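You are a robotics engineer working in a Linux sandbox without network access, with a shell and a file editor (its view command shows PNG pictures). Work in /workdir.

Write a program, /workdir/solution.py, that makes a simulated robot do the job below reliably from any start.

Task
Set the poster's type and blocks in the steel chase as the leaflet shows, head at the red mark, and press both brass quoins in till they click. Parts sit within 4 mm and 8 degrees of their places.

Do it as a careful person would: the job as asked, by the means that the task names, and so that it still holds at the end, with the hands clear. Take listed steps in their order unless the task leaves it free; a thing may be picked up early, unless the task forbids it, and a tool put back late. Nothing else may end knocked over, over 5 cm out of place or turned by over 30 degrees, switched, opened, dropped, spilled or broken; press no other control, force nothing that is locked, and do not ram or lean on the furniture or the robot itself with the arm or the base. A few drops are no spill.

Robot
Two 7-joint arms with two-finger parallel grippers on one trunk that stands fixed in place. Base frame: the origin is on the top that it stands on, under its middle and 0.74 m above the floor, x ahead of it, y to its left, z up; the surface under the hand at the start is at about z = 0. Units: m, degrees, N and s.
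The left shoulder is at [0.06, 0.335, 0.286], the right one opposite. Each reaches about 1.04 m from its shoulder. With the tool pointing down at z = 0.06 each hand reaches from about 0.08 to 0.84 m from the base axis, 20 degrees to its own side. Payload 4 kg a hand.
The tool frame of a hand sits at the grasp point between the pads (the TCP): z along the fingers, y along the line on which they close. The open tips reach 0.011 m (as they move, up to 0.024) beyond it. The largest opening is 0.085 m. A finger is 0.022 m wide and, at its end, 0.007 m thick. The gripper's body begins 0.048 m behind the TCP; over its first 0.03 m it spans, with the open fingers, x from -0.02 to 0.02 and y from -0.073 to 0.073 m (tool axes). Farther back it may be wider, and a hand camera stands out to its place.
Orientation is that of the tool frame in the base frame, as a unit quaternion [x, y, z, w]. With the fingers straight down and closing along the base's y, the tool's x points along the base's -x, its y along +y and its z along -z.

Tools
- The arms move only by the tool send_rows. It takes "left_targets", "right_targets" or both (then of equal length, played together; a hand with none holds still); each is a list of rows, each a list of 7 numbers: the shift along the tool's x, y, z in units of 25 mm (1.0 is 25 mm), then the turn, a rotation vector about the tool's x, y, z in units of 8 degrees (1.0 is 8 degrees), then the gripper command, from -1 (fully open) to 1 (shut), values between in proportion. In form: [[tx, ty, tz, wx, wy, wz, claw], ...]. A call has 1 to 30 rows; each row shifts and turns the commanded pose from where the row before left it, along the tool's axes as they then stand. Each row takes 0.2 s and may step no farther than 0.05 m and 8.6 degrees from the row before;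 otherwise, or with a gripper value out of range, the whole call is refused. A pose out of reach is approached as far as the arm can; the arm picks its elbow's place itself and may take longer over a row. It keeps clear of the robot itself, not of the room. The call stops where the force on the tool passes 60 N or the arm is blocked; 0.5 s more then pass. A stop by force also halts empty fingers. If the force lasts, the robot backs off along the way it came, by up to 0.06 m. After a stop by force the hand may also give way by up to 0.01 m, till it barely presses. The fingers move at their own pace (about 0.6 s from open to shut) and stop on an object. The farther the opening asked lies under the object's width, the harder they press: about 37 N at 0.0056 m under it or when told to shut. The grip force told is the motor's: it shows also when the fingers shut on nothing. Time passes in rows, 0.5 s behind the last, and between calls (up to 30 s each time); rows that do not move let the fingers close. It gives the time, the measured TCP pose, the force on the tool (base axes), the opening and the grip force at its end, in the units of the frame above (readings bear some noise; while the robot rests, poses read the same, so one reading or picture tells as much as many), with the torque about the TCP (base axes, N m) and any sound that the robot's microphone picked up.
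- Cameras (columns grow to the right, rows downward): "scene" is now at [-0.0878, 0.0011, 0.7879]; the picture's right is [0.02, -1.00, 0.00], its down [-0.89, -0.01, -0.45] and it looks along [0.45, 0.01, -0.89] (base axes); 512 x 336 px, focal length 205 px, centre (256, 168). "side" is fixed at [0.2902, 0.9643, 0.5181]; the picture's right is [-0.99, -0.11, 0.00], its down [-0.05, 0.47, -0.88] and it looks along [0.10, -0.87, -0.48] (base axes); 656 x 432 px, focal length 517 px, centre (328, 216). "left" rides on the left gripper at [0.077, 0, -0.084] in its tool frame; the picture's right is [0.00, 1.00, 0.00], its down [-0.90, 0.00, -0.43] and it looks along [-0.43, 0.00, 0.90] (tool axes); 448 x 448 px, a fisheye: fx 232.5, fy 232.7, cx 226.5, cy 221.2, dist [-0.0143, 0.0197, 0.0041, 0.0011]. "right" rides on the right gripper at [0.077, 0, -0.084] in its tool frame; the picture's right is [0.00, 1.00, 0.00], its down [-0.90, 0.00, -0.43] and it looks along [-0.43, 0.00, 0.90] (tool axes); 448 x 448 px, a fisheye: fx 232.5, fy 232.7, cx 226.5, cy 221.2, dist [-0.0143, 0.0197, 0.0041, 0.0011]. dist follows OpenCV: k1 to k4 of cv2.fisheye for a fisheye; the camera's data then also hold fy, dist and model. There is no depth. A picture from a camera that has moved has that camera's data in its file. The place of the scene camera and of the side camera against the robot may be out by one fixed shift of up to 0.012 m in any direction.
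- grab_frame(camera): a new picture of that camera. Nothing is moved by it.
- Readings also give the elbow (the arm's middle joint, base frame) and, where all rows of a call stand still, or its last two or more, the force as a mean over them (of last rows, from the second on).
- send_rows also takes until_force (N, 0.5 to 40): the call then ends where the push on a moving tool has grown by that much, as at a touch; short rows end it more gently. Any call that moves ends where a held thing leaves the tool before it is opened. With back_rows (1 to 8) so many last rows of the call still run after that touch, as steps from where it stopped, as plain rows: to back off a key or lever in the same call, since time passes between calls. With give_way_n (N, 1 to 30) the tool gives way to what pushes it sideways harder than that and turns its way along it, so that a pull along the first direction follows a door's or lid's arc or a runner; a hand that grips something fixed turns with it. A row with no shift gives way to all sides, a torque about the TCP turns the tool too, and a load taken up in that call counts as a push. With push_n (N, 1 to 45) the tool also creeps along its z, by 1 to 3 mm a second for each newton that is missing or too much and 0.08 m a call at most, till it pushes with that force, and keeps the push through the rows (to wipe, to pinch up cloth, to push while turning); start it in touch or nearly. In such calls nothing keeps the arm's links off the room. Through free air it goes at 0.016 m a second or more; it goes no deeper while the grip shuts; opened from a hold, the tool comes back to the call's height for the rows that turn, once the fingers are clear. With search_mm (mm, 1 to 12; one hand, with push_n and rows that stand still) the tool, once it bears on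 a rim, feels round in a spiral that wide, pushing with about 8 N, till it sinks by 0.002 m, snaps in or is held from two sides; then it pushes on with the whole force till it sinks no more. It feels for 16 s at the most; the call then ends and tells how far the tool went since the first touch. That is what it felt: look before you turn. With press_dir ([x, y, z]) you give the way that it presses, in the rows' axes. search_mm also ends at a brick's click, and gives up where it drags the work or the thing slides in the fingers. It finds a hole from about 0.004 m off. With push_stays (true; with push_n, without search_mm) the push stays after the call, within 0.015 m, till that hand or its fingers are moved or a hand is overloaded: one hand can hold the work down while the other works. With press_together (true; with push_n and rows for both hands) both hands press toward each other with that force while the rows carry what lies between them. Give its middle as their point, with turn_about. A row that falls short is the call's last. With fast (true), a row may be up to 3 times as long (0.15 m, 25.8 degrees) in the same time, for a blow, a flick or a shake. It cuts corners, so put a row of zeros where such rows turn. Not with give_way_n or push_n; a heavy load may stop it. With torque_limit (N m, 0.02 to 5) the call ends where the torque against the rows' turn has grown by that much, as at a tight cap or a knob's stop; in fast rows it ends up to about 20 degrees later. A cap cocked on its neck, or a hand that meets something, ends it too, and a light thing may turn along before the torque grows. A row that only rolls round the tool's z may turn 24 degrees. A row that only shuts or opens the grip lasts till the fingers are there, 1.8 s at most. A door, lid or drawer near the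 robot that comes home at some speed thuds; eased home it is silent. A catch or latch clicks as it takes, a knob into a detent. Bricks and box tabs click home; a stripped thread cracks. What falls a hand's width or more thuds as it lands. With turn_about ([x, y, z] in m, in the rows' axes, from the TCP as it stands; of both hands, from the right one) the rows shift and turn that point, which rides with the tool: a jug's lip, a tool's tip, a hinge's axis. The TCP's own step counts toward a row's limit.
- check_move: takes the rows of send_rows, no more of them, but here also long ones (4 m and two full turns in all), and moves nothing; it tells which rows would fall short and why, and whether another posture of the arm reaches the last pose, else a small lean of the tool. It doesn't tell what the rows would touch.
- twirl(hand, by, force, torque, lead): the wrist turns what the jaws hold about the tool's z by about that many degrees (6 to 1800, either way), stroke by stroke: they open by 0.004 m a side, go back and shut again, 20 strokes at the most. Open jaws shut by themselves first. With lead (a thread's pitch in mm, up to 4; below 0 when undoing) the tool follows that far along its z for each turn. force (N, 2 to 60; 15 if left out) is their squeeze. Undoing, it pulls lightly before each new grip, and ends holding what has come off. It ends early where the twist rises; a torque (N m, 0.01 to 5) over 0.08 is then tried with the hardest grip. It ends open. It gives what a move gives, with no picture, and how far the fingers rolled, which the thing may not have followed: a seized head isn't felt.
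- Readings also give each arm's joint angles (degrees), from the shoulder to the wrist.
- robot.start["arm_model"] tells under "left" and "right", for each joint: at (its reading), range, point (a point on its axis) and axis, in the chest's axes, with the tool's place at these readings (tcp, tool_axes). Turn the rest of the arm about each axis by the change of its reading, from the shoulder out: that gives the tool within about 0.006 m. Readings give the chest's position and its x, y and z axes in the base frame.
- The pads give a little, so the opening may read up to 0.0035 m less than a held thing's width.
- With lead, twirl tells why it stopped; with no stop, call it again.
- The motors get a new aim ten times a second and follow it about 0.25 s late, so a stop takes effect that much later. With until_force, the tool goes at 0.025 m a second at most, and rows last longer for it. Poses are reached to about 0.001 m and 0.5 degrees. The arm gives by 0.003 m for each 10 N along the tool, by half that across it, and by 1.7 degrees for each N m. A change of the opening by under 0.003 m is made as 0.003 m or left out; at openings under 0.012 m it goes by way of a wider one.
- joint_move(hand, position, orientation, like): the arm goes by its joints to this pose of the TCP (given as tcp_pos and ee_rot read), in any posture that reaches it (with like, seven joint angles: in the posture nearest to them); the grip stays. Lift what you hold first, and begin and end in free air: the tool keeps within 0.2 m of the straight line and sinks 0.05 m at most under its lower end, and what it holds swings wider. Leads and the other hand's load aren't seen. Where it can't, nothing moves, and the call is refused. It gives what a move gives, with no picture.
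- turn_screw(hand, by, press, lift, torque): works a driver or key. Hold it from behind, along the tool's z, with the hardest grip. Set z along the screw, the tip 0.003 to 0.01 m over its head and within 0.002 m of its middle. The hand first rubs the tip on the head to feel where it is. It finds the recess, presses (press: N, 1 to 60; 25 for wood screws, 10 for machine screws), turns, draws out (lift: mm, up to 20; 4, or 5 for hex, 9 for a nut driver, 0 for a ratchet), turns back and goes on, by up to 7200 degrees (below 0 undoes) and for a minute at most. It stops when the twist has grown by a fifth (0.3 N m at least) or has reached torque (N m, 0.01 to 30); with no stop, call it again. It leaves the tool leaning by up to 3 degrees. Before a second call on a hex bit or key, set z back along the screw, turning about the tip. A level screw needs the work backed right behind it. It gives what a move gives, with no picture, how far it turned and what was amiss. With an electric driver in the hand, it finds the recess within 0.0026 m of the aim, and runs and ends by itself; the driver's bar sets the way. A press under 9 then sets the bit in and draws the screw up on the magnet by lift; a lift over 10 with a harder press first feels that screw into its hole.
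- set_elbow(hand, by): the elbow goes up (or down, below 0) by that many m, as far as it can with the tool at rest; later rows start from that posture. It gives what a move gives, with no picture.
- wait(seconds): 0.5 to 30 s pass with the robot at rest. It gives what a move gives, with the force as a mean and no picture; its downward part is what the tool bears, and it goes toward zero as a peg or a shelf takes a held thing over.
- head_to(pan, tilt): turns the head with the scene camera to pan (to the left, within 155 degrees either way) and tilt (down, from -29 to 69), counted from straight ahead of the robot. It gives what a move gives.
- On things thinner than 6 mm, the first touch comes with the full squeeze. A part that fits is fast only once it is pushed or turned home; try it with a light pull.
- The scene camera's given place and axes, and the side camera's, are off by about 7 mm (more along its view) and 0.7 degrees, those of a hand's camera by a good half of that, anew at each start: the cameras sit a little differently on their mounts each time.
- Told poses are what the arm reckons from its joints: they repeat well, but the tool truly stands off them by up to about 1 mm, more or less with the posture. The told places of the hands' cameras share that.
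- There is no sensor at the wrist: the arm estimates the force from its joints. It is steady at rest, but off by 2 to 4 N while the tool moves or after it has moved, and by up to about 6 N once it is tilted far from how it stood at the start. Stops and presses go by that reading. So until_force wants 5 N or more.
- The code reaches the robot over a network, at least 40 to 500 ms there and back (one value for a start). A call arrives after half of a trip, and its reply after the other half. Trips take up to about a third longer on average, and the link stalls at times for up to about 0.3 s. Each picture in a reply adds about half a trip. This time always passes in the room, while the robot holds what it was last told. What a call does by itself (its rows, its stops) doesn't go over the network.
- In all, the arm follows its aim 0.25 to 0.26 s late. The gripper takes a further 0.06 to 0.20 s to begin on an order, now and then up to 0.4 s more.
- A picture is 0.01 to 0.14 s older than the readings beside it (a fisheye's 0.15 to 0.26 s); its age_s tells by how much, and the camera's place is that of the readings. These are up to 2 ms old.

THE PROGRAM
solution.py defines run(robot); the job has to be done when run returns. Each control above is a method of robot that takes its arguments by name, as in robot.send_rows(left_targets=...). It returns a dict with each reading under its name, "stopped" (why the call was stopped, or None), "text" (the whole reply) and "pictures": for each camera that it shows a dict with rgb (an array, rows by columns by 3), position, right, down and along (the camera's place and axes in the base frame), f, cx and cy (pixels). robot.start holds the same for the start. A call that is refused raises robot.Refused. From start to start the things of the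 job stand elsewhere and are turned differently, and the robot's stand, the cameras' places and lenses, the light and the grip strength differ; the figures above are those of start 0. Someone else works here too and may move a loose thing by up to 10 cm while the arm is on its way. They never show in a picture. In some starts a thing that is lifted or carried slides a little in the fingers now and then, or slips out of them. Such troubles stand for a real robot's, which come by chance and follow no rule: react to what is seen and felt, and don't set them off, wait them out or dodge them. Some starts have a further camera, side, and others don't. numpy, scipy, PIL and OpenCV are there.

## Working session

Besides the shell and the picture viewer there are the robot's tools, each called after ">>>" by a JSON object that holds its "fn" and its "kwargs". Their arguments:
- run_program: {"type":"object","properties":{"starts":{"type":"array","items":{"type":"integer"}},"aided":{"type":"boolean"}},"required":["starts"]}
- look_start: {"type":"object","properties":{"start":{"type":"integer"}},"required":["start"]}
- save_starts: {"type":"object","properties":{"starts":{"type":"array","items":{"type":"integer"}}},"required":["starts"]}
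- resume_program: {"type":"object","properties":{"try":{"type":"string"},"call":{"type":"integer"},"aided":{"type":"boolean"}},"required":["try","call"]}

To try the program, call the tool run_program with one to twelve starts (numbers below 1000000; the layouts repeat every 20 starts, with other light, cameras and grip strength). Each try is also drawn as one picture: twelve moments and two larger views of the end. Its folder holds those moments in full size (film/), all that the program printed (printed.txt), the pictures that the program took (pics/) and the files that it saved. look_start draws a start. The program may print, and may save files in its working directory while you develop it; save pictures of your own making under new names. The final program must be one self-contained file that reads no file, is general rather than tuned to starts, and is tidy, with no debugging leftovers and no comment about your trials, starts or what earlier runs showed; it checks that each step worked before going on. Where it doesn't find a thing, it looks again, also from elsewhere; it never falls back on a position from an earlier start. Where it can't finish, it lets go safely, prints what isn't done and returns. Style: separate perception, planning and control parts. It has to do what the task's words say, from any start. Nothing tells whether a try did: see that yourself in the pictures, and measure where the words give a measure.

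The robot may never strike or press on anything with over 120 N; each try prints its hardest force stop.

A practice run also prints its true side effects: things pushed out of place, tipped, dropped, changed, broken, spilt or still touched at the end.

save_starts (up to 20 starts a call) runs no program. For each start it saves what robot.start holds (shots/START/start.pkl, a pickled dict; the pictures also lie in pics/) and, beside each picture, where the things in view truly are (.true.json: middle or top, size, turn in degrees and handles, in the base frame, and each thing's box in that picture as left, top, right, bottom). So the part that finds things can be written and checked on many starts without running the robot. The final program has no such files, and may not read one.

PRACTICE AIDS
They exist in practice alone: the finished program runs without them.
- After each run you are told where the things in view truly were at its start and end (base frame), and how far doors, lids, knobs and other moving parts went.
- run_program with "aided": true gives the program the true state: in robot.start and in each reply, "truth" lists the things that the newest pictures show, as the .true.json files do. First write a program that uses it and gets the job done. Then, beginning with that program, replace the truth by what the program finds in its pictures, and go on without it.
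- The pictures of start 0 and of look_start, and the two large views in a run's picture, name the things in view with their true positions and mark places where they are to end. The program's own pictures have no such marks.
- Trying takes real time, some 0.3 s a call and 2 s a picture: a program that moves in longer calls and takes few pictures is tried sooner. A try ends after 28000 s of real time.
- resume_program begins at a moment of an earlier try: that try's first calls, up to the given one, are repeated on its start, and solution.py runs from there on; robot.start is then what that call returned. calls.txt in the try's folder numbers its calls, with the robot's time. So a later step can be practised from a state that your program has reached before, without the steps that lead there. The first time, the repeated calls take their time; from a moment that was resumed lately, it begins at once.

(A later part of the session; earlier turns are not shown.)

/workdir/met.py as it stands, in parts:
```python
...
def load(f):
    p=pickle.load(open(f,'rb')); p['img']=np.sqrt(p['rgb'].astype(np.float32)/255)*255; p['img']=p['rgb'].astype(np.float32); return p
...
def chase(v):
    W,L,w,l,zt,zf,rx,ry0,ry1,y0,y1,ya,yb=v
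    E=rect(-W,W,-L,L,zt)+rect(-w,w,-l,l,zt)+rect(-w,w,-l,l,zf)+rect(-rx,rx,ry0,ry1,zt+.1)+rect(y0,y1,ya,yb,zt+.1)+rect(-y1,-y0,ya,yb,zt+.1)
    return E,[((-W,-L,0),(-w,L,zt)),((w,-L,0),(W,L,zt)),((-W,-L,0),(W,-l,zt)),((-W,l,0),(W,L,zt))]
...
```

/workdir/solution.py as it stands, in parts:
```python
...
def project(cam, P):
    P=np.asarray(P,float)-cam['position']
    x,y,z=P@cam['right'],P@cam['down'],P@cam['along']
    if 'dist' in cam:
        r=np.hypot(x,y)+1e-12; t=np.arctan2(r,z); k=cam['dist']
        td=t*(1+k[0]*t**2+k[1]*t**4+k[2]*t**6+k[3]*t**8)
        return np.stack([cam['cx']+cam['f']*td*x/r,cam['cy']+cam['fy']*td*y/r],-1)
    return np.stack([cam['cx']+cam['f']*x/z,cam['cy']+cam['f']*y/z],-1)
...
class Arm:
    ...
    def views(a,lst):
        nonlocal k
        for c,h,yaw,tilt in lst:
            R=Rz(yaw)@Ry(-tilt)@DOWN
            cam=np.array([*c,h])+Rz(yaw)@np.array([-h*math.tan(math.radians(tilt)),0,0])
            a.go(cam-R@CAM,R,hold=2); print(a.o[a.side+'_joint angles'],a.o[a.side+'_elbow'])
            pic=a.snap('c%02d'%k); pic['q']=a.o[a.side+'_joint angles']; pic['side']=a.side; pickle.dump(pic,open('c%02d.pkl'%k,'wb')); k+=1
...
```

View /workdir/v/a.png

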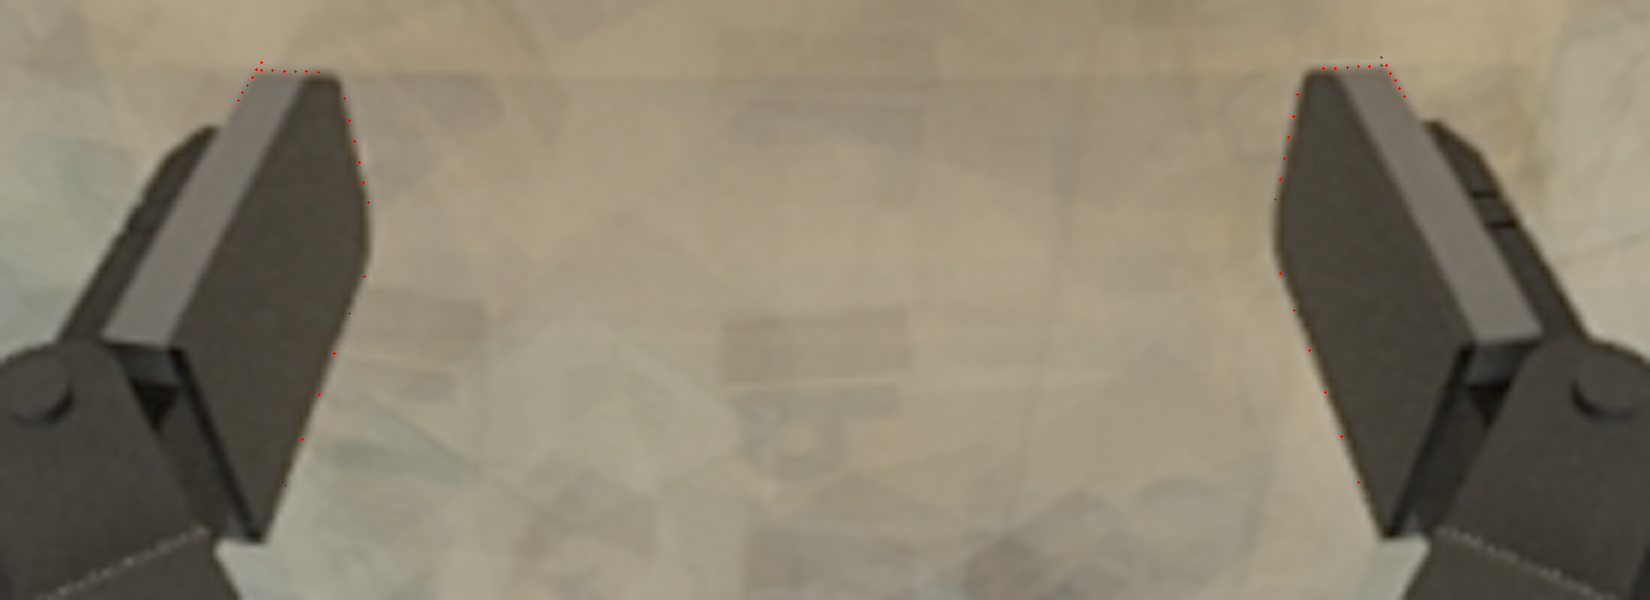

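```bash
mkdir -p /workdir/src; cd /workdir/src; cat > a_head.py <<'E'
"""Sets the poster forme in the steel chase and locks it with the two quoins.

Lengths are in millimetres and angles in degrees; a pose is a 4 x 4 matrix in the base frame.
The file has four parts: what the things look like, perception, planning and control.
"""
import functools
import itertools
import math
from collections import namedtuple

import cv2
import numpy as np
from scipy import ndimage
from scipy.optimize import linear_sum_assignment
from scipy.spatial.transform import Rotation

X, Y, Z = np.eye(3)


def pose(rotation=np.eye(3), place=(0, 0, 0)):
    result = np.eye(4)
    result[:3, :3], result[:3, 3] = rotation, place
    return result


def shift(x=0.0, y=0.0, z=0.0):
    return pose(place=(x, y, z))


def turn(vector):
    """The pose that turns by a rotation vector."""
    return pose(cv2.Rodrigues(np.radians(np.asarray(vector, float)))[0])


def inverse(frame):
    return pose(frame[:3, :3].T, -frame[:3, :3].T @ frame[:3, 3])


def apply(frame, points):
    return np.asarray(points) @ frame[:3, :3].T + frame[:3, 3]


def rotation_vector(frame):
    return Rotation.from_matrix(frame[:3, :3]).as_rotvec(degrees=True)


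def nudged(frame, step):
    """The pose shifted along and turned about its own axes by a vector of six."""
    return frame @ shift(*step[:3]) @ turn(step[3:])


def offset(frame, other):
    """The vector of six that nudges one pose onto the other."""
    between = inverse(frame) @ other
    return np.concatenate([between[:3, 3], rotation_vector(between)])


def apart(frame, other):
    """Distance and angle between two poses."""
    step = offset(frame, other)
    return np.linalg.norm(step[:3]), np.linalg.norm(step[3:])


def unit(vectors):
    return vectors / (np.linalg.norm(vectors, axis=-1, keepdims=True) + 1e-12)


def heading(vector):
    return math.degrees(math.atan2(vector[1], vector[0]))


def wrapped(angle):
    return (angle + 180) % 360 - 180


def swing(start, end):
    """The rotation vector of the shortest turn from one direction to another."""
    normal = np.cross(start, end)
    return unit(normal) * math.degrees(math.atan2(np.linalg.norm(normal), start @ end))


class Boxes(namedtuple("Boxes", "frames halves")):
    """A body made of boxes: the pose of each one's middle and its half sizes."""

    @staticmethod
    def spanning(*spans):
        spans = np.array(spans, float)
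        return Boxes(np.array([shift(*middle) for middle in spans.mean(2)]), np.ptp(spans, axis=2) / 2)

    @staticmethod
    def joined(bodies):
        return Boxes(*(np.concatenate(arrays) for arrays in zip(*bodies)))

    def at(self, frame):
        return Boxes(frame @ self.frames, self.halves)

    def only(self, chosen):
        return Boxes(self.frames[chosen], self.halves[chosen])

    def points(self, count=2):
        """A lattice of points in each box; two a side gives the corners."""
        lattice = np.array(list(itertools.product(np.linspace(-1, 1, count), repeat=3)))
        turned = (lattice * self.halves[:, None]) @ self.frames[:, :3, :3].transpose(0, 2, 1)
        return turned + self.frames[:, None, :3, 3]

    def hide(self, points, eye, grown=-0.2):
        """For each point, whether a box lies between it and the eye."""
        start = (points - self.frames[:, None, :3, 3]) @ self.frames[:, :3, :3]
        way = (eye - points) @ self.frames[:, :3, :3] + 1e-9
        half = self.halves[:, None] + grown
        near, far = (-half - start) / way, (half - start) / way
        enter, leave = np.minimum(near, far).max(2), np.maximum(near, far).min(2)
        return (np.maximum(enter, 0) < np.minimum(leave, 1)).any(0)

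    def gaps(self, other):
        """For each pair of boxes their widest gap along a separating axis, negative on overlap."""
        mine = self.frames[:, None, :3, :3].transpose(0, 1, 3, 2)
        theirs = other.frames[None, :, :3, :3].transpose(0, 1, 3, 2)
        mine, theirs = np.broadcast_arrays(mine, theirs)
        crossed = np.cross(mine[:, :, :, None], theirs[:, :, None]).reshape(*mine.shape[:2], 9, 3)
        axes = np.concatenate([mine, theirs, unit(crossed + 1e-6)], axis=2).transpose(0, 1, 3, 2)
        between = other.frames[None, :, None, :3, 3] - self.frames[:, None, None, :3, 3]
        reach = self.halves[:, None, None] @ np.abs(mine @ axes) + other.halves[None, :, None] @ np.abs(theirs @ axes)
        return (np.abs(between @ axes) - reach).max(axis=(2, 3))


E
cat > b_things.py <<'E'
# ======================================================================================
# The things: their shapes, and the forme that the leaflet shows
# ======================================================================================

TABLE, PALE, BROWN, INK, BLUE, GREEN, BRASS = range(7)

# Points along edges. An outer edge shows where either of its two faces does, any other where
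# both do. `dark` points to the darker side where that is known, and is zero elsewhere.
Edges = namedtuple("Edges", "points along face other_face outer dark")


def edge(start, end, spacing, face, other_face, outer=False, dark=(0, 0, 0)):
    start, end = np.array(start, float), np.array(end, float)
    count = max(1, round(np.linalg.norm(end - start) / spacing))
    return [(start + (end - start) * (i + 0.5) / count, unit(end - start), face, other_face, outer, dark)
            for i in range(count)]


def box_edges(span, spacing):
    samples = []
    for axis, first, second in itertools.product(range(3), (0, 1), (0, 1)):
        a, b = (axis + 1) % 3, (axis + 2) % 3
        ends = np.zeros((2, 3))
        ends[:, axis], ends[:, a], ends[:, b] = span[axis], span[a][first], span[b][second]
        samples += edge(*ends, spacing, np.eye(3)[a] * (2 * first - 1), np.eye(3)[b] * (2 * second - 1), True)
    return samples


def outline_edges(outline, foot, top, spacing, darker=1):
    """The edges of a flat or raised figure that lies to the left of its outline."""
    samples = []
    for start, end in zip(outline, outline[1:] + outline[:1]):
        inward = np.cross(Z, unit(np.subtract((*end, 0), (*start, 0))))
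        for height, wall in [(top, Z)] if top == foot else [(top, inward), (foot, -inward)]:
            samples += edge((*start, height), (*end, height), spacing, Z, wall, dark=darker * inward)
    return samples


def bundled(samples):
    return Edges(*(np.array(column) for column in zip(*samples)))


def rectangle(left, right, low, high):
    return [(left, low), (right, low), (right, high), (left, high)]


def arc(x, y, radius, start, end):
    angles = np.radians(np.linspace(start, end, 9 if radius > 5 else 5))
    return [(x + radius * math.cos(angle), y + radius * math.sin(angle)) for angle in angles]


def half_turned(outline):
    return outline + [(-x, -y) for x, y in outline]


class Shape:
    """A kind of part. Its frame is in the middle of its body: x along the line, y to the head, z up."""

    def __init__(self, name, size, top, sides, figure=(), relief=0.0, knob=None, reversible=False):
        self.name, self.top, self.sides, self.reversible = name, top, sides, reversible
        self.figure, self.relief = figure, relief
        self.half = np.array(size) / 2
        width, length, height = self.half
        self.spans = [((-width, width), (-length, length), (-height, height))]
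        if knob:
            self.spans.append(((-knob[0] / 2, knob[0] / 2), (-knob[1] / 2, knob[1] / 2), (height, height + knob[2])))
        self.solid = self.bulk = Boxes.spanning(*self.spans)
        if relief:
            raised = ((2 - width, width - 2), (3 - length, length - 3), (height, height + relief))
            self.bulk = Boxes.spanning(*self.spans, raised)
        self.ink = np.zeros((401, 401), np.uint8)
        if figure:
            cv2.fillPoly(self.ink, [np.round(np.array(line) * 5 + 200).astype(np.int32) for line in figure], 1)
        self.is_stick, self.is_quoin = top == PALE, top == BRASS

    def inked(self, points):
        cells = np.clip(np.round(points[..., :2] * 5 + 200), 0, 400).astype(int)
        return self.ink[cells[..., 1], cells[..., 0]] > 0

    @functools.lru_cache(maxsize=None)
    def edges(self, spacing=1.6):
        width, length, height = self.half
        samples = [sample for span in self.spans for sample in box_edges(span, spacing)]
        if self.relief:
            for outline in self.figure:
                samples += outline_edges(outline, height, height + self.relief, spacing)
        elif self.figure:
            border = rectangle(3.2 - width, width - 3.2, 3.2 - length, length - 3.2)
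            samples += outline_edges(border[::-1], height - 0.8, height, spacing)
        return bundled(samples)

    def hides(self, points, eye):
        hidden = self.solid.hide(points, eye)
        if self.relief and eye[2] > self.half[2] + self.relief:
            for level in self.half[2] + self.relief * np.array([0.5, 0.99]):
                share = (level - points[:, 2]) / (eye[2] - points[:, 2])
                hidden |= (share > 0) & self.inked(points + share[:, None] * (eye - points))
        return hidden


class Chase:
    """The steel frame. Its own frame is in the middle of its floor, y toward the red mark."""

    inner = np.array([80.25, 98.2])
    outer = np.array([92.3, 110.2])
    foot, rim = -4.5, 11.5
    head_mark = (-22.2, 22.2, 100.4, 110.2)
    quoin_marks = [(-66.2, -17.9, -106.6, -102.4), (17.9, 66.2, -106.6, -102.4)]

    def __init__(self):
        (x, y), (far_x, far_y), height = self.inner, self.outer, (self.foot, self.rim)
        self.solid = self.bulk = Boxes.spanning(
            ((-far_x, -x), (-far_y, far_y), height), ((x, far_x), (-far_y, far_y), height),
            ((-far_x, far_x), (-far_y, -y), height), ((-far_x, far_x), (y, far_y), height),
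            ((-far_x, far_x), (-far_y, far_y), (self.foot, 0)))

    @functools.lru_cache(maxsize=None)
    def edges(self, spacing=3.0):
        (x, y), (far_x, far_y) = self.inner, self.outer
        samples = outline_edges(rectangle(-far_x, far_x, -far_y, far_y), self.rim, self.rim, spacing, 0)
        samples += outline_edges(rectangle(-x, x, -y, y), self.rim, self.rim, spacing, 0)
        samples += outline_edges(rectangle(-x, x, -y, y), 0, 0, spacing, -1)
        for mark in [self.head_mark] + self.quoin_marks:
            samples += outline_edges(rectangle(*mark), self.rim + 0.1, self.rim + 0.1, spacing, 0)
        return bundled(samples)

    def hides(self, points, eye):
        return self.solid.hide(points, eye)


class OpenPads:
    """The outline of the two open finger pads in the tool's frame, as the hand's camera sees it."""

    @staticmethod
    def edges():
        samples = []
        for side in (-1, 1):
            inside, outside = 42.66 * side, 49.07 * side
            samples += edge((-10.9, inside, -20), (-10.9, inside, 6), 1, X, X, dark=X)
            samples += edge((-6, inside, 11.05), (6, inside, 11.05), 1, X, X, dark=-Z)
            samples += edge((11, inside + side, 7.6), (11, outside - side, 7.6), 0.5, X, X, dark=-Z)
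            samples += edge((11, outside, 0), (11, outside, 6), 1, X, X, dark=-side * Y)
        return bundled(samples)

    @staticmethod
    def hides(points, _eye):
        return np.zeros(len(points), bool)


def wood_type(name, width, *figure, reversible=False):
    return Shape(name, (width, 40, 20), BROWN, BROWN, figure, relief=3.0, reversible=reversible)


CHASE = Chase()
T = wood_type("letter T", 33.6, [(-3.75, -17), (3.75, -17), (3.75, 10), (14.6, 10), (14.6, 17), (-14.6, 17),
                                 (-14.6, 10), (-3.75, 10)])
N = wood_type("letter N", 38.9, half_turned([(-17.3, -17), (-9.7, -17), (9.8, 5.9), (9.8, -17), (17.3, -17)]),
              reversible=True)
I = wood_type("letter I", 18.8, half_turned([(-7.2, -17), (7.2, -17), (7.2, -10.7), (3.75, -10.7), (3.75, 10.7),
                                             (7.2, 10.7)]), reversible=True)
R = wood_type("letter R", 35.2, [(-15.3, -17), (-7.2, -17), (2.8, -5), (8, -5), (8, -17), (15.4, -17), (15.4, 17)]
              + arc(-3.3, 6, 11.1, 90, 254), [(8, 10), (8, 2)] + arc(-3.3, 6, 4.1, 270, 90))
P = wood_type("letter P", 32.0, [(6.4, -5), (6.4, -17), (13.9, -17), (13.9, 17)] + arc(-2.3, 6, 11.1, 90, 270),
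              [(6.4, 10), (6.4, 2)] + arc(-2.3, 6, 4.1, 270, 90))
E = wood_type("letter E", 26.4, [(-11.1, -17), (11.1, -17), (11.1, 17), (-11.1, 17), (-11.1, 10), (3.6, 10),
                                 (3.6, 3.3), (-8, 3.3), (-8, -3.3), (3.6, -3.3), (3.6, -10), (-11.1, -10)])
L = wood_type("letter L", 24.9, [(-10.3, -17), (10.3, -17), (10.3, 17), (2.8, 17), (2.8, -10), (-10.3, -10)])
A = wood_type("letter A", 36.0, [(-15.7, -17), (-8.2, -17), (-6, -10.2), (6, -10.2), (8.2, -17), (15.7, -17),
                                 (4.7, 17), (-4.7, 17)], [(-3.9, -3.7), (0, 8.4), (3.9, -3.7)])
S = wood_type("letter S", 27.8, half_turned([(11.6, -17), (11.6, -10)] + arc(-1.2, -6.75, 3.35, 270, 90)
                                            + arc(1.2, 6.75, 10.35, -90, 90)), reversible=True)
STAR = wood_type("star ornament", 21.2, half_turned([(0, -14), (2.4, -3.3), (8.8, 0), (2.4, 3.3)]), reversible=True)
FISH = Shape("fish block", (72, 54, 23), BLUE, BROWN,
             [[(-29, 0), (-22, -6.8), (-14, -11), (-4, -11.9), (2.3, -17), (2, -10), (17, -1.3), (29, -11), (25, 0),
               (29, 11), (17, 1.3), (4.5, 8.9), (1.9, 18.8), (-7.5, 11.9), (-14, 11), (-22, 6.8)]])
FERN = Shape("fern block", (72, 54, 23), GREEN, BROWN,
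             [[(-24, -7.5), (-14, -12), (-8, -9.5), (-1, -4), (8, 1), (28, 6.3), (19, 11.5), (4, 14), (-10, 12),
               (-21, 8), (-26.5, 3)]])
LONG_STICK = Shape("long stick", (159, 14, 14), PALE, PALE, reversible=True)
SHORT_STICK = Shape("short stick", (14.6, 54, 14), PALE, PALE, reversible=True)
QUOIN = Shape("quoin", (47.6, 17.7, 14), BRASS, BRASS, knob=(27.3, 10.6, 11), reversible=True)

# The leaflet's steps from the head down, each line from left to right as seen from the foot.
LEAFLET = [[T, N, I, R, P], [LONG_STICK], [FISH, SHORT_STICK, FERN], [LONG_STICK],
           [STAR, E, L, A, S, STAR], [LONG_STICK], [QUOIN, QUOIN]]
BOARD_TOP = 6.0


E
cat > c_view.py <<'E'
# ======================================================================================
# The hand's shape
# ======================================================================================

WIDE_OPEN = 85.0
CAMERA_PLACE = np.array([77.0, 0.0, -84.0])
PAD_HALF_WIDTH, PAD_THICKNESS = 11.0, 7.0


def tip_reach(opening):
    """How far the finger tips stand beyond the tool's origin."""
    return math.sqrt(57.5 ** 2 - (opening / 2 - 5.7) ** 2) - 33.0


@functools.lru_cache(maxsize=200)
def hand_body(opening):
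    """The hand in the tool's frame: four boxes for each finger, the palm, then what lies behind it."""
    tip, inside, pieces = tip_reach(opening), opening / 2, []
    finger = Boxes.joined([
        Boxes.spanning(((-PAD_HALF_WIDTH, PAD_HALF_WIDTH), (inside, inside + PAD_THICKNESS), (tip - 38, tip)),
                       ((-8, 8), (inside + 1, inside + 14), (tip - 40, tip - 6)),
                       ((-19.5, 19.5), (inside, max(inside + 33, 68)), (-90, tip - 38))),
        Boxes.spanning(((-10, 10), (-8, 0), (-38, 0))).at(shift(0, inside + 14, tip - 9.5) @ turn(27 * X))])
    pieces += [finger, finger.at(turn(180 * Z))]
    pieces.append(Boxes.spanning(
        ((-20, 20), (-44, 44), (-106, -48)), ((-38, 38), (-38, 38), (-265, -104)), ((-56, -30), (-18, 18), (-124, -85)),
        ((36, 101), (-15, 15), (-132, -83)), ((30, 82), (-48, 48), (-174, -140)), ((-48, 48), (-48, 48), (-360, -265))))
    return Boxes.joined(pieces)


# ======================================================================================
# Perception
# ======================================================================================


class Camera:
    """What is learnt about one camera: how it truly sits on its mount, and how it renders the board's wood."""

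    def __init__(self):
        self.error = np.eye(4)
        self.wood = None


class View:
    """One picture, with the place it was taken from and the pixels that the robot does not cover."""

    def __init__(self, picture, camera, limbs, tool=None, opening=WIDE_OPEN):
        axes = Rotation.from_matrix(np.column_stack([picture[key] for key in ("right", "down", "along")]))
        self.told = pose(axes.as_matrix(), 1000 * np.array(picture["position"]))
        self.camera, self.tool = camera, tool
        self.image = np.asarray(picture["rgb"], np.float32)
        self.focal = np.array([picture["f"], picture.get("fy", picture["f"])], np.float32)
        self.centre = np.array([picture["cx"], picture["cy"]], np.float32)
        self.fisheye = [float(k) for k in picture["dist"]] if picture.get("model") == "fisheye" else None
        self.open = self._open_pixels(limbs, opening)

    @property
    def frame(self):
        return self.told @ self.camera.error

    @property
    def eye(self):
        return self.frame[:3, 3]

    def lens(self, x, y, z):
        """Column and row of points given in the camera's own axes."""
        if self.fisheye:
            radius = np.sqrt(x * x + y * y) + 1e-6
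            angle = np.arctan2(radius, z)
            square, (k1, k2, k3, k4) = angle * angle, self.fisheye
            scale = angle * (1 + square * (k1 + square * (k2 + square * (k3 + square * k4)))) / radius
        else:
            scale = 1 / np.maximum(z, 1)
        return self.centre[0] + self.focal[0] * x * scale, self.centre[1] + self.focal[1] * y * scale

    def project(self, points):
        return np.stack(self.lens(*np.moveaxis(apply(inverse(self.frame), points), -1, 0)), axis=-1)

    def sample(self, pixels, image=None):
        """Interpolated values at a two-dimensional array of pixel positions."""
        return cv2.remap(self.image if image is None else image, pixels.astype(np.float32), None,
                         cv2.INTER_CUBIC, borderMode=cv2.BORDER_REPLICATE)

    def shows(self, pixels):
        cells = np.clip(np.round(pixels), 0, np.array(self.open.shape[::-1]) - 1).astype(int)
        return self.open[cells[..., 1], cells[..., 0]]

    def _open_pixels(self, limbs, opening):
        rows, columns = self.image.shape[:2]
        covered = np.full((rows, columns), 1 if self.fisheye else 0, np.uint8)
        cv2.circle(covered, (columns // 2, rows // 2), int(0.56 * columns), 0, -1)
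        cv2.rectangle(covered, (0, 0), (columns - 1, rows - 1), 1, 3)
        for start, end, radius in limbs:
            for point in np.linspace(start, end, 25):
                way = point - self.eye
                if way @ self.frame[:3, 2] > max(radius, 0.3 * np.linalg.norm(way)):
                    across = unit(np.cross(way, X))
                    ring = [point + apply(turn(unit(way) * angle), radius * across) for angle in range(0, 360, 45)]
                    cv2.fillConvexPoly(covered, self.project(ring).astype(np.int32), 1)
        if self.tool is not None:
            for box in hand_body(round(opening)).only(slice(9)).at(self.tool).points(3):
                cv2.fillConvexPoly(covered, cv2.convexHull(self.project(box).astype(np.int32)), 1)
        return cv2.dilate(covered, np.ones((5, 5), np.uint8)) == 0


# ---- Fitting a shape's edges to pictures ----

# For each edge point in sight: how far off the nearest edge in the picture is (pixels), how clear
# that edge is (0 to 1), and how its place changes as the point moves (pixels a millimetre).
Matches = namedtuple("Matches", "points miss weight slope")


def edges_in_sight(shape, frame, view, others):
    edges, eye = shape.edges(), apply(inverse(frame), view.eye)
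    toward = unit(eye - edges.points)
    facing = np.stack([(toward * edges.face).sum(1), (toward * edges.other_face).sum(1)])
    most, least = facing.max(0), facing.min(0)
    chosen = np.where(edges.outer, (most > 0.15) & ((least < 0) | (least > 0.12)), (least > 0) & (most > 0.15))
    chosen &= ~shape.hides(edges.points, eye) & (np.abs((toward * edges.along).sum(1)) < 0.97)
    points = apply(frame, edges.points)
    chosen &= view.shows(view.project(points))
    if others is not None and chosen.any():
        chosen[chosen] = ~others.hide(points[chosen] + 2 * unit(view.eye - points[chosen]), view.eye, 0.5)
    return points[chosen], edges.along[chosen] @ frame[:3, :3].T, edges.dark[chosen] @ frame[:3, :3].T


def match_edges(shape, frame, view, reach, others=None):
    points, along, dark = edges_in_sight(shape, frame, view, others)
    if not len(points):
        return Matches(points, np.zeros(0), np.zeros(0), points)
    pixels = view.project(points)
    change = view.project(points[:, None] + 0.5 * np.eye(3)) - view.project(points[:, None] - 0.5 * np.eye(3))
    tangent = unit(np.einsum("ni,nij->nj", along, change))
    normal = tangent[:, ::-1] * (-1, 1)
    slope = np.einsum("nij,nj->ni", change, normal)
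    steps = np.arange(-reach - 1, reach + 1.01, 0.25)
    line = pixels[:, None] + steps[:, None] * normal[:, None]
    profile = sum(view.sample(line + side * tangent[:, None]) for side in (-1.2, 0, 1.2)) / 3
    rise = (profile[:, 4:] - profile[:, :-4]) / (profile.mean(axis=(1, 2), keepdims=True) + 25)
    strength = np.linalg.norm(rise, axis=2)
    before, here, after = strength[:, :-2], strength[:, 1:-1], strength[:, 2:]
    right_way = rise[:, 1:-1, 0] * (slope * dark).sum(1)[:, None] <= 0
    steps = steps[3:-3]
    appeal = ((here >= before) & (here > after) & right_way) * here * np.exp(-1.4 * (steps / reach) ** 2)
    best = np.arange(len(points)), appeal.argmax(1)
    bend = np.minimum(before[best] - 2 * here[best] + after[best], -1e-9)
    miss = steps[best[1]] + np.clip(0.125 * (before[best] - after[best]) / bend, -0.25, 0.25)
    return Matches(points, miss, (appeal[best] > 0) * np.clip((here[best] - 0.035) / 0.1, 0, 1), slope)


def leverage(matches, frame):
    """How the matched edges move in the picture when they are nudged in the given frame."""
    slope, arm = matches.slope @ frame[:3, :3], apply(inverse(frame), matches.points)
    return np.hstack([slope, np.radians(np.cross(arm, slope))])


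def robust_step(rows, matches, drift, slack, scale):
    """The step that best closes the misses, held back by how far the unknowns may drift."""
    rows = np.vstack(rows)
    miss, weight = (np.concatenate([getattr(each, key) for each in matches]) for key in ("miss", "weight"))
    stiffness, step = 1 / np.square(slack), np.zeros(len(drift))
    for _ in range(5):
        weighted = rows.T * (weight / (1 + ((miss - rows @ step) / scale) ** 2))
        step = np.linalg.solve(weighted @ rows + np.diag(stiffness), weighted @ miss - stiffness * drift)
    return step


def fit_edges(shape, guess, views, slack, others=None, reaches=(4, 3, 2, 1.5)):
    """The pose near the guess at which the shape's edges lie on those in the pictures."""
    frame = guess
    for reach in reaches:
        matches = [match_edges(shape, frame, view, reach, others) for view in views]
        rows = [leverage(each, frame) for each in matches]
        frame = nudged(frame, robust_step(rows, matches, offset(guess, frame), slack, reach / 3))
    return frame


def edge_support(shape, frame, views, others=None):
    """The share of the shape's edge points in sight that the pictures bear out, and their number."""
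    matches = [match_edges(shape, frame, view, 2, others) for view in views]
    found = np.concatenate([(np.abs(each.miss) < 0.9) * np.minimum(4 * each.weight, 1) for each in matches])
    return (found.mean() if len(found) else 0.0), len(found)


# ---- Finding the chase, and learning the cameras from it ----


def table_grid(cell, height):
    """Points over the table top: rows run along x and columns along y."""
    x, y = np.meshgrid(np.arange(-100, 800, cell), np.arange(-900, 900, cell), indexing="ij")
    return np.stack([x, y, np.full(x.shape, height)], axis=-1).astype(float)


def chase_looks(image):
    """Brightness and two hues, which tell wood, steel and the red mark apart in any light."""
    red, green, blue = np.moveaxis(np.log(np.maximum(image, 0) + 12), -1, 0)
    return np.stack([0.3 * green, 1.5 * (red - green), 1.5 * (green - blue)], axis=-1).astype(np.float32)


def spot_chase(view):
    """The chase's rough pose anywhere in the view and how like it the picture is there (up to 1)."""
    cell, span = 4, 39
    grid = table_grid(cell, BOARD_TOP - CHASE.foot + CHASE.rim)
    plan = chase_looks(view.sample(view.project(grid), cv2.GaussianBlur(view.image, (0, 0), 0.6)))
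    drawing = np.full((8 * span + 1, 8 * span + 1, 3), (190, 155, 105), np.float32)
    (x, y), (far_x, far_y) = CHASE.inner, CHASE.outer
    patches = [((-far_x, far_x, -far_y, far_y), (65, 62, 62)), ((-x, x, -y, y), (140, 133, 128)),
               (CHASE.head_mark, (200, 65, 55))] + [(mark, (190, 150, 70)) for mark in CHASE.quoin_marks]
    for patch, colour in patches:
        left, right, low, high = np.round(np.array(patch) + cell * span).astype(int)
        drawing[left:right, low:high] = colour
    drawing, best = chase_looks(cv2.GaussianBlur(drawing, (0, 0), 2.5)), (-1, None)
    for yaw in range(0, 360, 5):
        warp = cv2.getRotationMatrix2D((cell * span, cell * span), yaw, 1) / cell
        template = cv2.warpAffine(drawing, warp, (2 * span + 1,) * 2, borderMode=cv2.BORDER_REPLICATE)[5:-5, 5:-5]
        _, likeness, _, (column, row) = cv2.minMaxLoc(cv2.matchTemplate(plan, template, cv2.TM_CCOEFF_NORMED))
        if likeness > best[0]:
            best = likeness, shift(*grid[row + span - 5, column + span - 5] - CHASE.rim * Z) @ turn(yaw * Z)
    return best[1], best[0]


def wood_colour(views, chase):
    """The colour of the board round the chase."""
    x, y = CHASE.outer + 22
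    ring = apply(chase, bundled(outline_edges(rectangle(-x, x, -y, y), CHASE.foot, CHASE.foot, 4)).points)
    seen = [view.sample(view.project(ring[None]))[0][view.shows(view.project(ring))] for view in views]
    logs = np.log(np.maximum(np.concatenate(seen), 1))
    level = logs.mean(1, keepdims=True)
    return np.exp(np.median(logs - level, axis=0) + np.median(level)).astype(np.float32)


def calibrate(camera, views, chase):
    """Finds how a hand camera sits from its pictures of the chase and of its own open fingers.

    Returns the chase's pose."""
    pads, first = OpenPads(), views[0]
    blend = View.__new__(View)
    blend.__dict__.update(first.__dict__, image=sum(view.image for view in views) / len(views),
                          open=np.ones_like(first.open))

    def pad_match(place):
        camera.error = shift(*place)
        matches = match_edges(pads, first.tool, blend, 4)
        return (matches.weight * np.exp(-(matches.miss / 3) ** 2)).sum()

    sideways = np.arange(-6, 6.1, 1.5)
    camera.error = shift(*max(itertools.product(sideways, sideways, np.arange(-15, 15.1, 3)), key=pad_match))
    slack = np.array([3, 3, 6, 0.5, 0.5, 0.5, 30, 30, 0.5, 0.1, 0.1, 10])

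    def adjust(frame, pictures, reaches):
        level = frame
        for reach in reaches:
            matches = [match_edges(pads, first.tool, blend, reach)]
            rows = [np.hstack([-leverage(matches[0], blend.frame), np.zeros((len(matches[0].miss), 6))])]
            for view in pictures:
                found = match_edges(CHASE, frame, view, reach)
                matches.append(found._replace(weight=0.2 * found.weight))
                rows.append(np.hstack([-leverage(found, view.frame), leverage(found, frame)]))
            drift = np.concatenate([offset(np.eye(4), camera.error), offset(level, frame)])
            step = robust_step(rows, matches, drift, slack, reach / 3)
            camera.error, frame = nudged(camera.error, step[:6]), nudged(frame, step[6:])
        return frame

    adjust(chase, [], (4, 3, 2))
    return adjust(snap_chase(chase, first), views, (4, 4, 3, 3, 2, 2, 2))


def snap_chase(guess, view, others=None):
    """The chase's exact pose from a guess that may be a finger's breadth out."""
    slack = (20, 20, 0.1, 0.02, 0.02, 10)
    fits = [fit_edges(CHASE, guess @ shift(x, y), [view], slack, others, (8, 6, 4, 2))
            for x, y in itertools.product((-16, -8, 0, 8, 16), repeat=2)]
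    return max(fits, key=lambda frame: edge_support(CHASE, frame, [view], others)[0])


E
cat > e_arm.py <<'E'
# ======================================================================================
# Planning
# ======================================================================================

DOWN = turn(180 * Y)
ROW_LENGTH, ROW_TURN = 36.0, 7.5


def tool_pose(place, yaw, lean=(0, 0, 0)):
    """The tool pointing down, turned about the vertical and then leant by a level rotation vector."""
    return shift(*place) @ turn(lean) @ turn(yaw * Z) @ DOWN


def yaw_and_lean(tool):
    lean = swing(-Z, tool[:3, 2])
    return heading(-(turn(-lean) @ tool)[:3, 0]), lean


def straight(start, end, step=ROW_LENGTH):
    """Evenly spaced poses after start, up to end."""
    between = offset(start, end)
    count = max(1, math.ceil(max(np.linalg.norm(between[:3]) / step, np.linalg.norm(between[3:]) / ROW_TURN)))
    return [nudged(start, between * (i + 1) / count) for i in range(count)]


class Reach:
    """What one arm can do with its elbow up."""

    ROLL_LIMIT = 165

    def __init__(self, model, chest):
        points = apply(chest, 1000 * np.array(model["point"] + [model["tcp"]]))
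        self.shoulder = points[1]
        self.upper, self.fore, self.hand = (np.linalg.norm(points[i + 2] - points[i]) for i in (1, 3, 5))
        self.roll_sign = np.sign(np.dot(model["axis"][6], model["tool_axes"][2]))
        self.nearest, self.farthest = self._span(model["range"][3][1] - 3), self._span(model["range"][3][0] + 22)

    def _span(self, bend):
        return math.sqrt(self.upper ** 2 + self.fore ** 2 + 2 * self.upper * self.fore * math.cos(math.radians(bend)))

    def wrist(self, tool):
        return tool[:3, 3] - self.hand * tool[:3, 2]

    def elbow(self, tool):
        way = self.wrist(tool) - self.shoulder
        span = np.linalg.norm(way)
        along = (span ** 2 + self.upper ** 2 - self.fore ** 2) / (2 * span)
        upward = unit(Z - way * way[2] / span ** 2)
        return self.shoulder + along * way / span + math.sqrt(max(self.upper ** 2 - along ** 2, 0)) * upward

    def roll(self, tool):
        """The last joint's turn about the tool's z; zero with the camera away from the elbow."""
        return -heading((self.wrist(tool) - self.elbow(tool)) @ tool[:3, :3])

    def allows(self, tool):
        wrist = self.wrist(tool)
        if not self.nearest <= np.linalg.norm(wrist - self.shoulder) <= self.farthest:
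            return False
        forearm = unit(wrist - self.elbow(tool))
        bend = swing(forearm, tool[:3, 2])
        downward = bend @ unit(np.cross(Z, wrist - self.shoulder))
        return 10 < np.linalg.norm(bend) < 108 and downward > 5 and abs(self.roll(tool)) < self.ROLL_LIMIT

    def sweep(self, start, end, roll, turning=(0, 1)):
        """Poses from start to end that keep off the shoulder and turn the way the last joint can.

        `roll` is that joint's turn at the start, `turning` the stretch of the way over which the tool turns."""
        (yaw, lean), (end_yaw, end_lean) = yaw_and_lean(start), yaw_and_lean(end)
        bearing = heading(self.wrist(end) - self.shoulder) - heading(self.wrist(start) - self.shoulder)
        expected = wrapped(bearing) - (self.roll(end) - roll)
        spin = expected + wrapped(end_yaw - yaw - expected)
        shares, poses = np.linspace(0, 1, 25), [start]
        for share, turned in zip(shares[1:], np.interp(shares[1:], turning, (0, 1))):
            tool = tool_pose(start[:3, 3] + share * (end[:3, 3] - start[:3, 3]), yaw + turned * spin,
                             lean + turned * (end_lean - lean))
            way = self.wrist(tool) - self.shoulder
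            lacking = math.sqrt(max(self.nearest ** 2 - way[2] ** 2, 0)) - np.linalg.norm(way[:2])
            poses.append(shift(*max(lacking, 0) * unit(way[:2])) @ tool)
        steps = np.array([apart(a, b) for a, b in zip(poses, poses[1:])]) / (ROW_LENGTH, ROW_TURN)
        done = np.concatenate([[0], np.cumsum(steps.max(1) + 1e-6)])
        marks = np.interp(np.linspace(0, done[-1], math.ceil(done[-1]) + 1)[1:-1], done, range(len(poses)))
        return [nudged(poses[int(mark)], mark % 1 * offset(poses[int(mark)], poses[int(mark) + 1]))
                for mark in marks] + [end]


E
cat > g_ctl.py <<'E'
# ======================================================================================
# Control
# ======================================================================================


class Setback(Exception):
    """A step did not work out; the job goes on from what is then seen."""


class Rig:
    """The robot with its two arms, and its latest readings."""

    def __init__(self, robot):
        self.robot, self.reading = robot, robot.start
        chest = pose(np.array(robot.start["chest axes"]).T, 1000 * np.array(robot.start["chest position"]))
        self.arms = [Arm(self, side, Reach(robot.start["arm_model"][side], chest)) for side in ("left", "right")]
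        self.head = Camera()

    def call(self, control, **arguments):
        try:
            reply = getattr(self.robot, control)(**arguments)
        except self.robot.Refused as refusal:
            raise Setback(f"{control} was refused: {refusal}") from refusal
        if "left_tcp_pos" in reply:
            self.reading = reply
        return reply

    def limbs(self, looking=None):
        """The robot's links as rods (start, end, radius), without the hand that looks."""
        rods = [((0, 0, 0), (0, 0, 300), 65)]
        for arm in self.arms:
            shoulder, wrist = arm.reach.shoulder, arm.reach.wrist(arm.tool)
            rods += [(shoulder * (1, 1, 0), shoulder, 52), (shoulder, arm.elbow, 62), (arm.elbow, wrist, 56)]
            if arm is not looking:
                rods.append((wrist, arm.tool[:3, 3], 85))
        return rods

    def head_view(self):
        return View(self.call("grab_frame", camera="scene")["pictures"]["scene"], self.head, self.limbs())


class Arm:
    """One arm with its gripper and camera."""

    def __init__(self, rig, side, reach):
        self.rig, self.side, self.reach = rig, side, reach
        self.camera = Camera()
        self.asked_opening = WIDE_OPEN

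    def read(self, name):
        return np.array(self.rig.reading[f"{self.side}_{name}"], float)

    @property
    def tool(self):
        return pose(Rotation.from_quat(self.read("ee_rot")).as_matrix(), 1000 * self.read("tcp_pos"))

    @property
    def elbow(self):
        return 1000 * self.read("elbow")

    @property
    def opening(self):
        return 1000 * float(self.read("grip_width"))

    @property
    def roll(self):
        return self.reach.roll_sign * self.read("joint angles")[6]

    def rows(self, poses):
        claw = float(np.clip(1 - 2 * self.asked_opening / WIDE_OPEN, -1, 1))
        steps = [offset(a, b) / (25, 25, 25, 8, 8, 8) for a, b in zip([self.tool] + poses, poses)]
        return {f"{self.side}_targets": [step.tolist() + [claw] for step in steps]}

    def can_follow(self, poses):
        chosen = np.unique(np.linspace(0, len(poses) - 1, 30).round().astype(int))
        return "fall short" not in self.rig.call("check_move", **self.rows([poses[i] for i in chosen]))["text"]

    def follow(self, poses, **options):
        """Moves through the poses; returns why it stopped early, or None."""
        calls = math.ceil(len(poses) / 30)
        for chosen in np.array_split(np.arange(len(poses)), calls):
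            reply = self.rig.call("send_rows", **self.rows([poses[i] for i in chosen]), **options)
            distance, angle = apart(self.tool, poses[chosen[-1]])
            if reply["stopped"] or distance > 6 or angle > 1.05 + 3 * (chosen[-1] == len(poses) - 1):
                return reply["stopped"] or "the arm fell short"
        return None

    def view(self):
        picture = self.rig.call("grab_frame", camera=self.side)["pictures"][self.side]
        return View(picture, self.camera, self.rig.limbs(self), self.tool, self.opening)


E
cat > t_survey.py <<'E'
import pickle,sys,time
def run(robot):
    sys.stdout=open('log.txt','w')
    rig=Rig(robot);out=[]
    orig=View.__init__
    def rec(self,picture,camera,limbs,tool=None,opening=WIDE_OPEN):
        orig(self,picture,camera,limbs,tool,opening)
        out.append((dict(picture),{id(rig.head):'scene',id(rig.arms[0].camera):'left',id(rig.arms[1].camera):'right'}[id(camera)],limbs,tool,opening,rig.reading.get('truth')))
    View.__init__=rec
    hv=rig.head_view();chase,lk=spot_chase(hv);print(chase[:3,3],heading(chase[:3,0]),lk)
    def go(arm,t):
        r=arm.follow(arm.reach.sweep(arm.tool,t,arm.roll)+[t]*2)
        print(arm.side,r,np.round(t[:3,3]),np.round(apart(arm.tool,t),1),round(arm.roll),round(arm.reach.roll(t)),np.round(arm.elbow-arm.reach.elbow(t)),rig.reading['clock'])
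    def look(arm,pt,h,rolls):
        c=[]
        for yaw in range(0,360,10):
            t=tool_pose((0,0,0),yaw);t=shift(*(np.array([pt[0],pt[1],h])-apply(t,CAMERA_PLACE)))@t
            if arm.reach.allows(t): c.append((abs(arm.reach.roll(t)-rolls),yaw,t))
        if not c: print('no view');return
        go(arm,min(c)[2]);return arm.view()
    def park(arm):
        s=np.sign(arm.reach.shoulder[1]);go(arm,tool_pose(arm.reach.shoulder+(270,s*190,40),s*-60))
    park(rig.arms[0])
    for arm in rig.arms[::-1]:
        s=np.sign(arm.reach.shoulder[1])
        vs=[look(arm,chase[:3,3],h,-s*r) for h,r in((250,130),(165,40),(210,-50))]
        t=time.time();chase=calibrate(arm.camera,vs,chase);print('CAL',np.round(offset(np.eye(4),arm.camera.error),2),chase[:3,3],heading(chase[:3,0]),[edge_support(CHASE,chase,[v]) for v in vs],time.time()-t)
        for dx,dy,r in((-130,150,-50),(80,170,-30),(80,310,0),(-130,290,0),(-110,430,30),(80,450,60)):
            look(arm,chase[:3,3]+(dx,s*dy,0),285,-s*r)
        park(arm)
    pickle.dump(out,open('survey.pkl','wb'))
    sys.stdout.close(); sys.stdout=sys.__stdout__
E
cd ..; cat src/a_head.py src/b_things.py src/c_view.py src/e_arm.py src/g_ctl.py src/t_survey.py > solution.py
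cat > t1.py <<'E'
from solution import *
import json
for s in range(20):
    st=pickle.load(open(f'shots/{s}/start.pkl','rb'))
    class Rb: start=st
    rig=Rig(Rb)
    t=time.time();v=View(st['pictures']['scene'],rig.head,rig.limbs());c,l=spot_chase(v)
    tr=json.load(open(f'shots/{s}/pics/000_scene.true.json'))['things'][0]
    print(s,c[:2,3]-1000*np.array(tr['centre'][:2]),round(heading(c[:3,0])-tr['yaw']),round(l,2),round(time.time()-t,1),end=' | ')
E
python3 t1.py
```

```text
0 [-10.  12.] 0 0.91 1.2 | 1 [-19.   3.] 0 0.91 1.2 | 2 [14.  4.] 0 0.91 1.2 | 3 [ 10. -12.] 0 0.91 1.2 | 4 [-4. -2.] 0 0.95 1.2 | 5 [-22.  -4.] 0 0.94 1.2 | 6 [-2. -8.] 0 0.94 1.1 | 7 [-9.  1.] -3 0.9 1.1 | 8 [ 6. -4.] 0 0.92 1.1 | 9 [ 10. -16.] 0 0.91 1.1 | 10 [-16.  18.] 0 0.92 1.1 | 11 [ 6. 12.] 0 0.92 1.1 | 12 [8. 6.] 0 0.92 1.0 | 13 [ 6. 14.] 0 0.94 1.0 | 14 [  4. -18.] 0 0.92 1.0 | 15 [ 6. 10.] 0 0.95 1.0 | 16 [6. 4.] 0 0.91 1.1 | 17 [14. -4.] 0 0.9 1.1 | 18 [-14.   4.] 0 0.93 1.1 | 19 [  6. -18.] 0 0.93 1.1 | 
```

```bash
cd /workdir; python3 - <<'E'
import re
p='src/g_ctl.py';s=open(p).read()
old=s[s.index("        calls = math.ceil(len(poses) / 30)"):s.index("        return None\n\n    def view")]
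new='''        for chosen in np.array_split(np.array(poses), math.ceil(len(poses) / 28)):
            rows = self.rows(straight(self.tool, chosen[0], 48, 8.4) + list(chosen[1:]))
            reply = self.rig.call("send_rows", **rows, **options)
            distance, angle = apart(self.tool, chosen[-1])
            if reply["stopped"] or distance > 6 or angle > 4:
                return reply["stopped"] or "the arm fell short"
'''
open(p,'w').write(s.replace(old,new))
p='src/e_arm.py';s=open(p).read()
s=s.replace("def straight(start, end, step=ROW_LENGTH):","def straight(start, end, step=ROW_LENGTH, angle=ROW_TURN):").replace("np.linalg.norm(between[3:]) / ROW_TURN)))","np.linalg.norm(between[3:]) / angle)))")
open(p,'w').write(s)
p='src/t_survey.py';s=open(p).read()
s=s.replace("chase=calibrate(arm.camera,vs,chase)","sp=spot_chase(vs[0]);print(sp[0][:3,3],sp[1]);chase=calibrate(arm.camera,vs,sp[0] if sp[1]>.7 else chase)")
open(p,'w').write(s)
E
cat src/a_head.py src/b_things.py src/c_view.py src/e_arm.py src/g_ctl.py src/t_survey.py > solution.py
```

```text
(no output)
```

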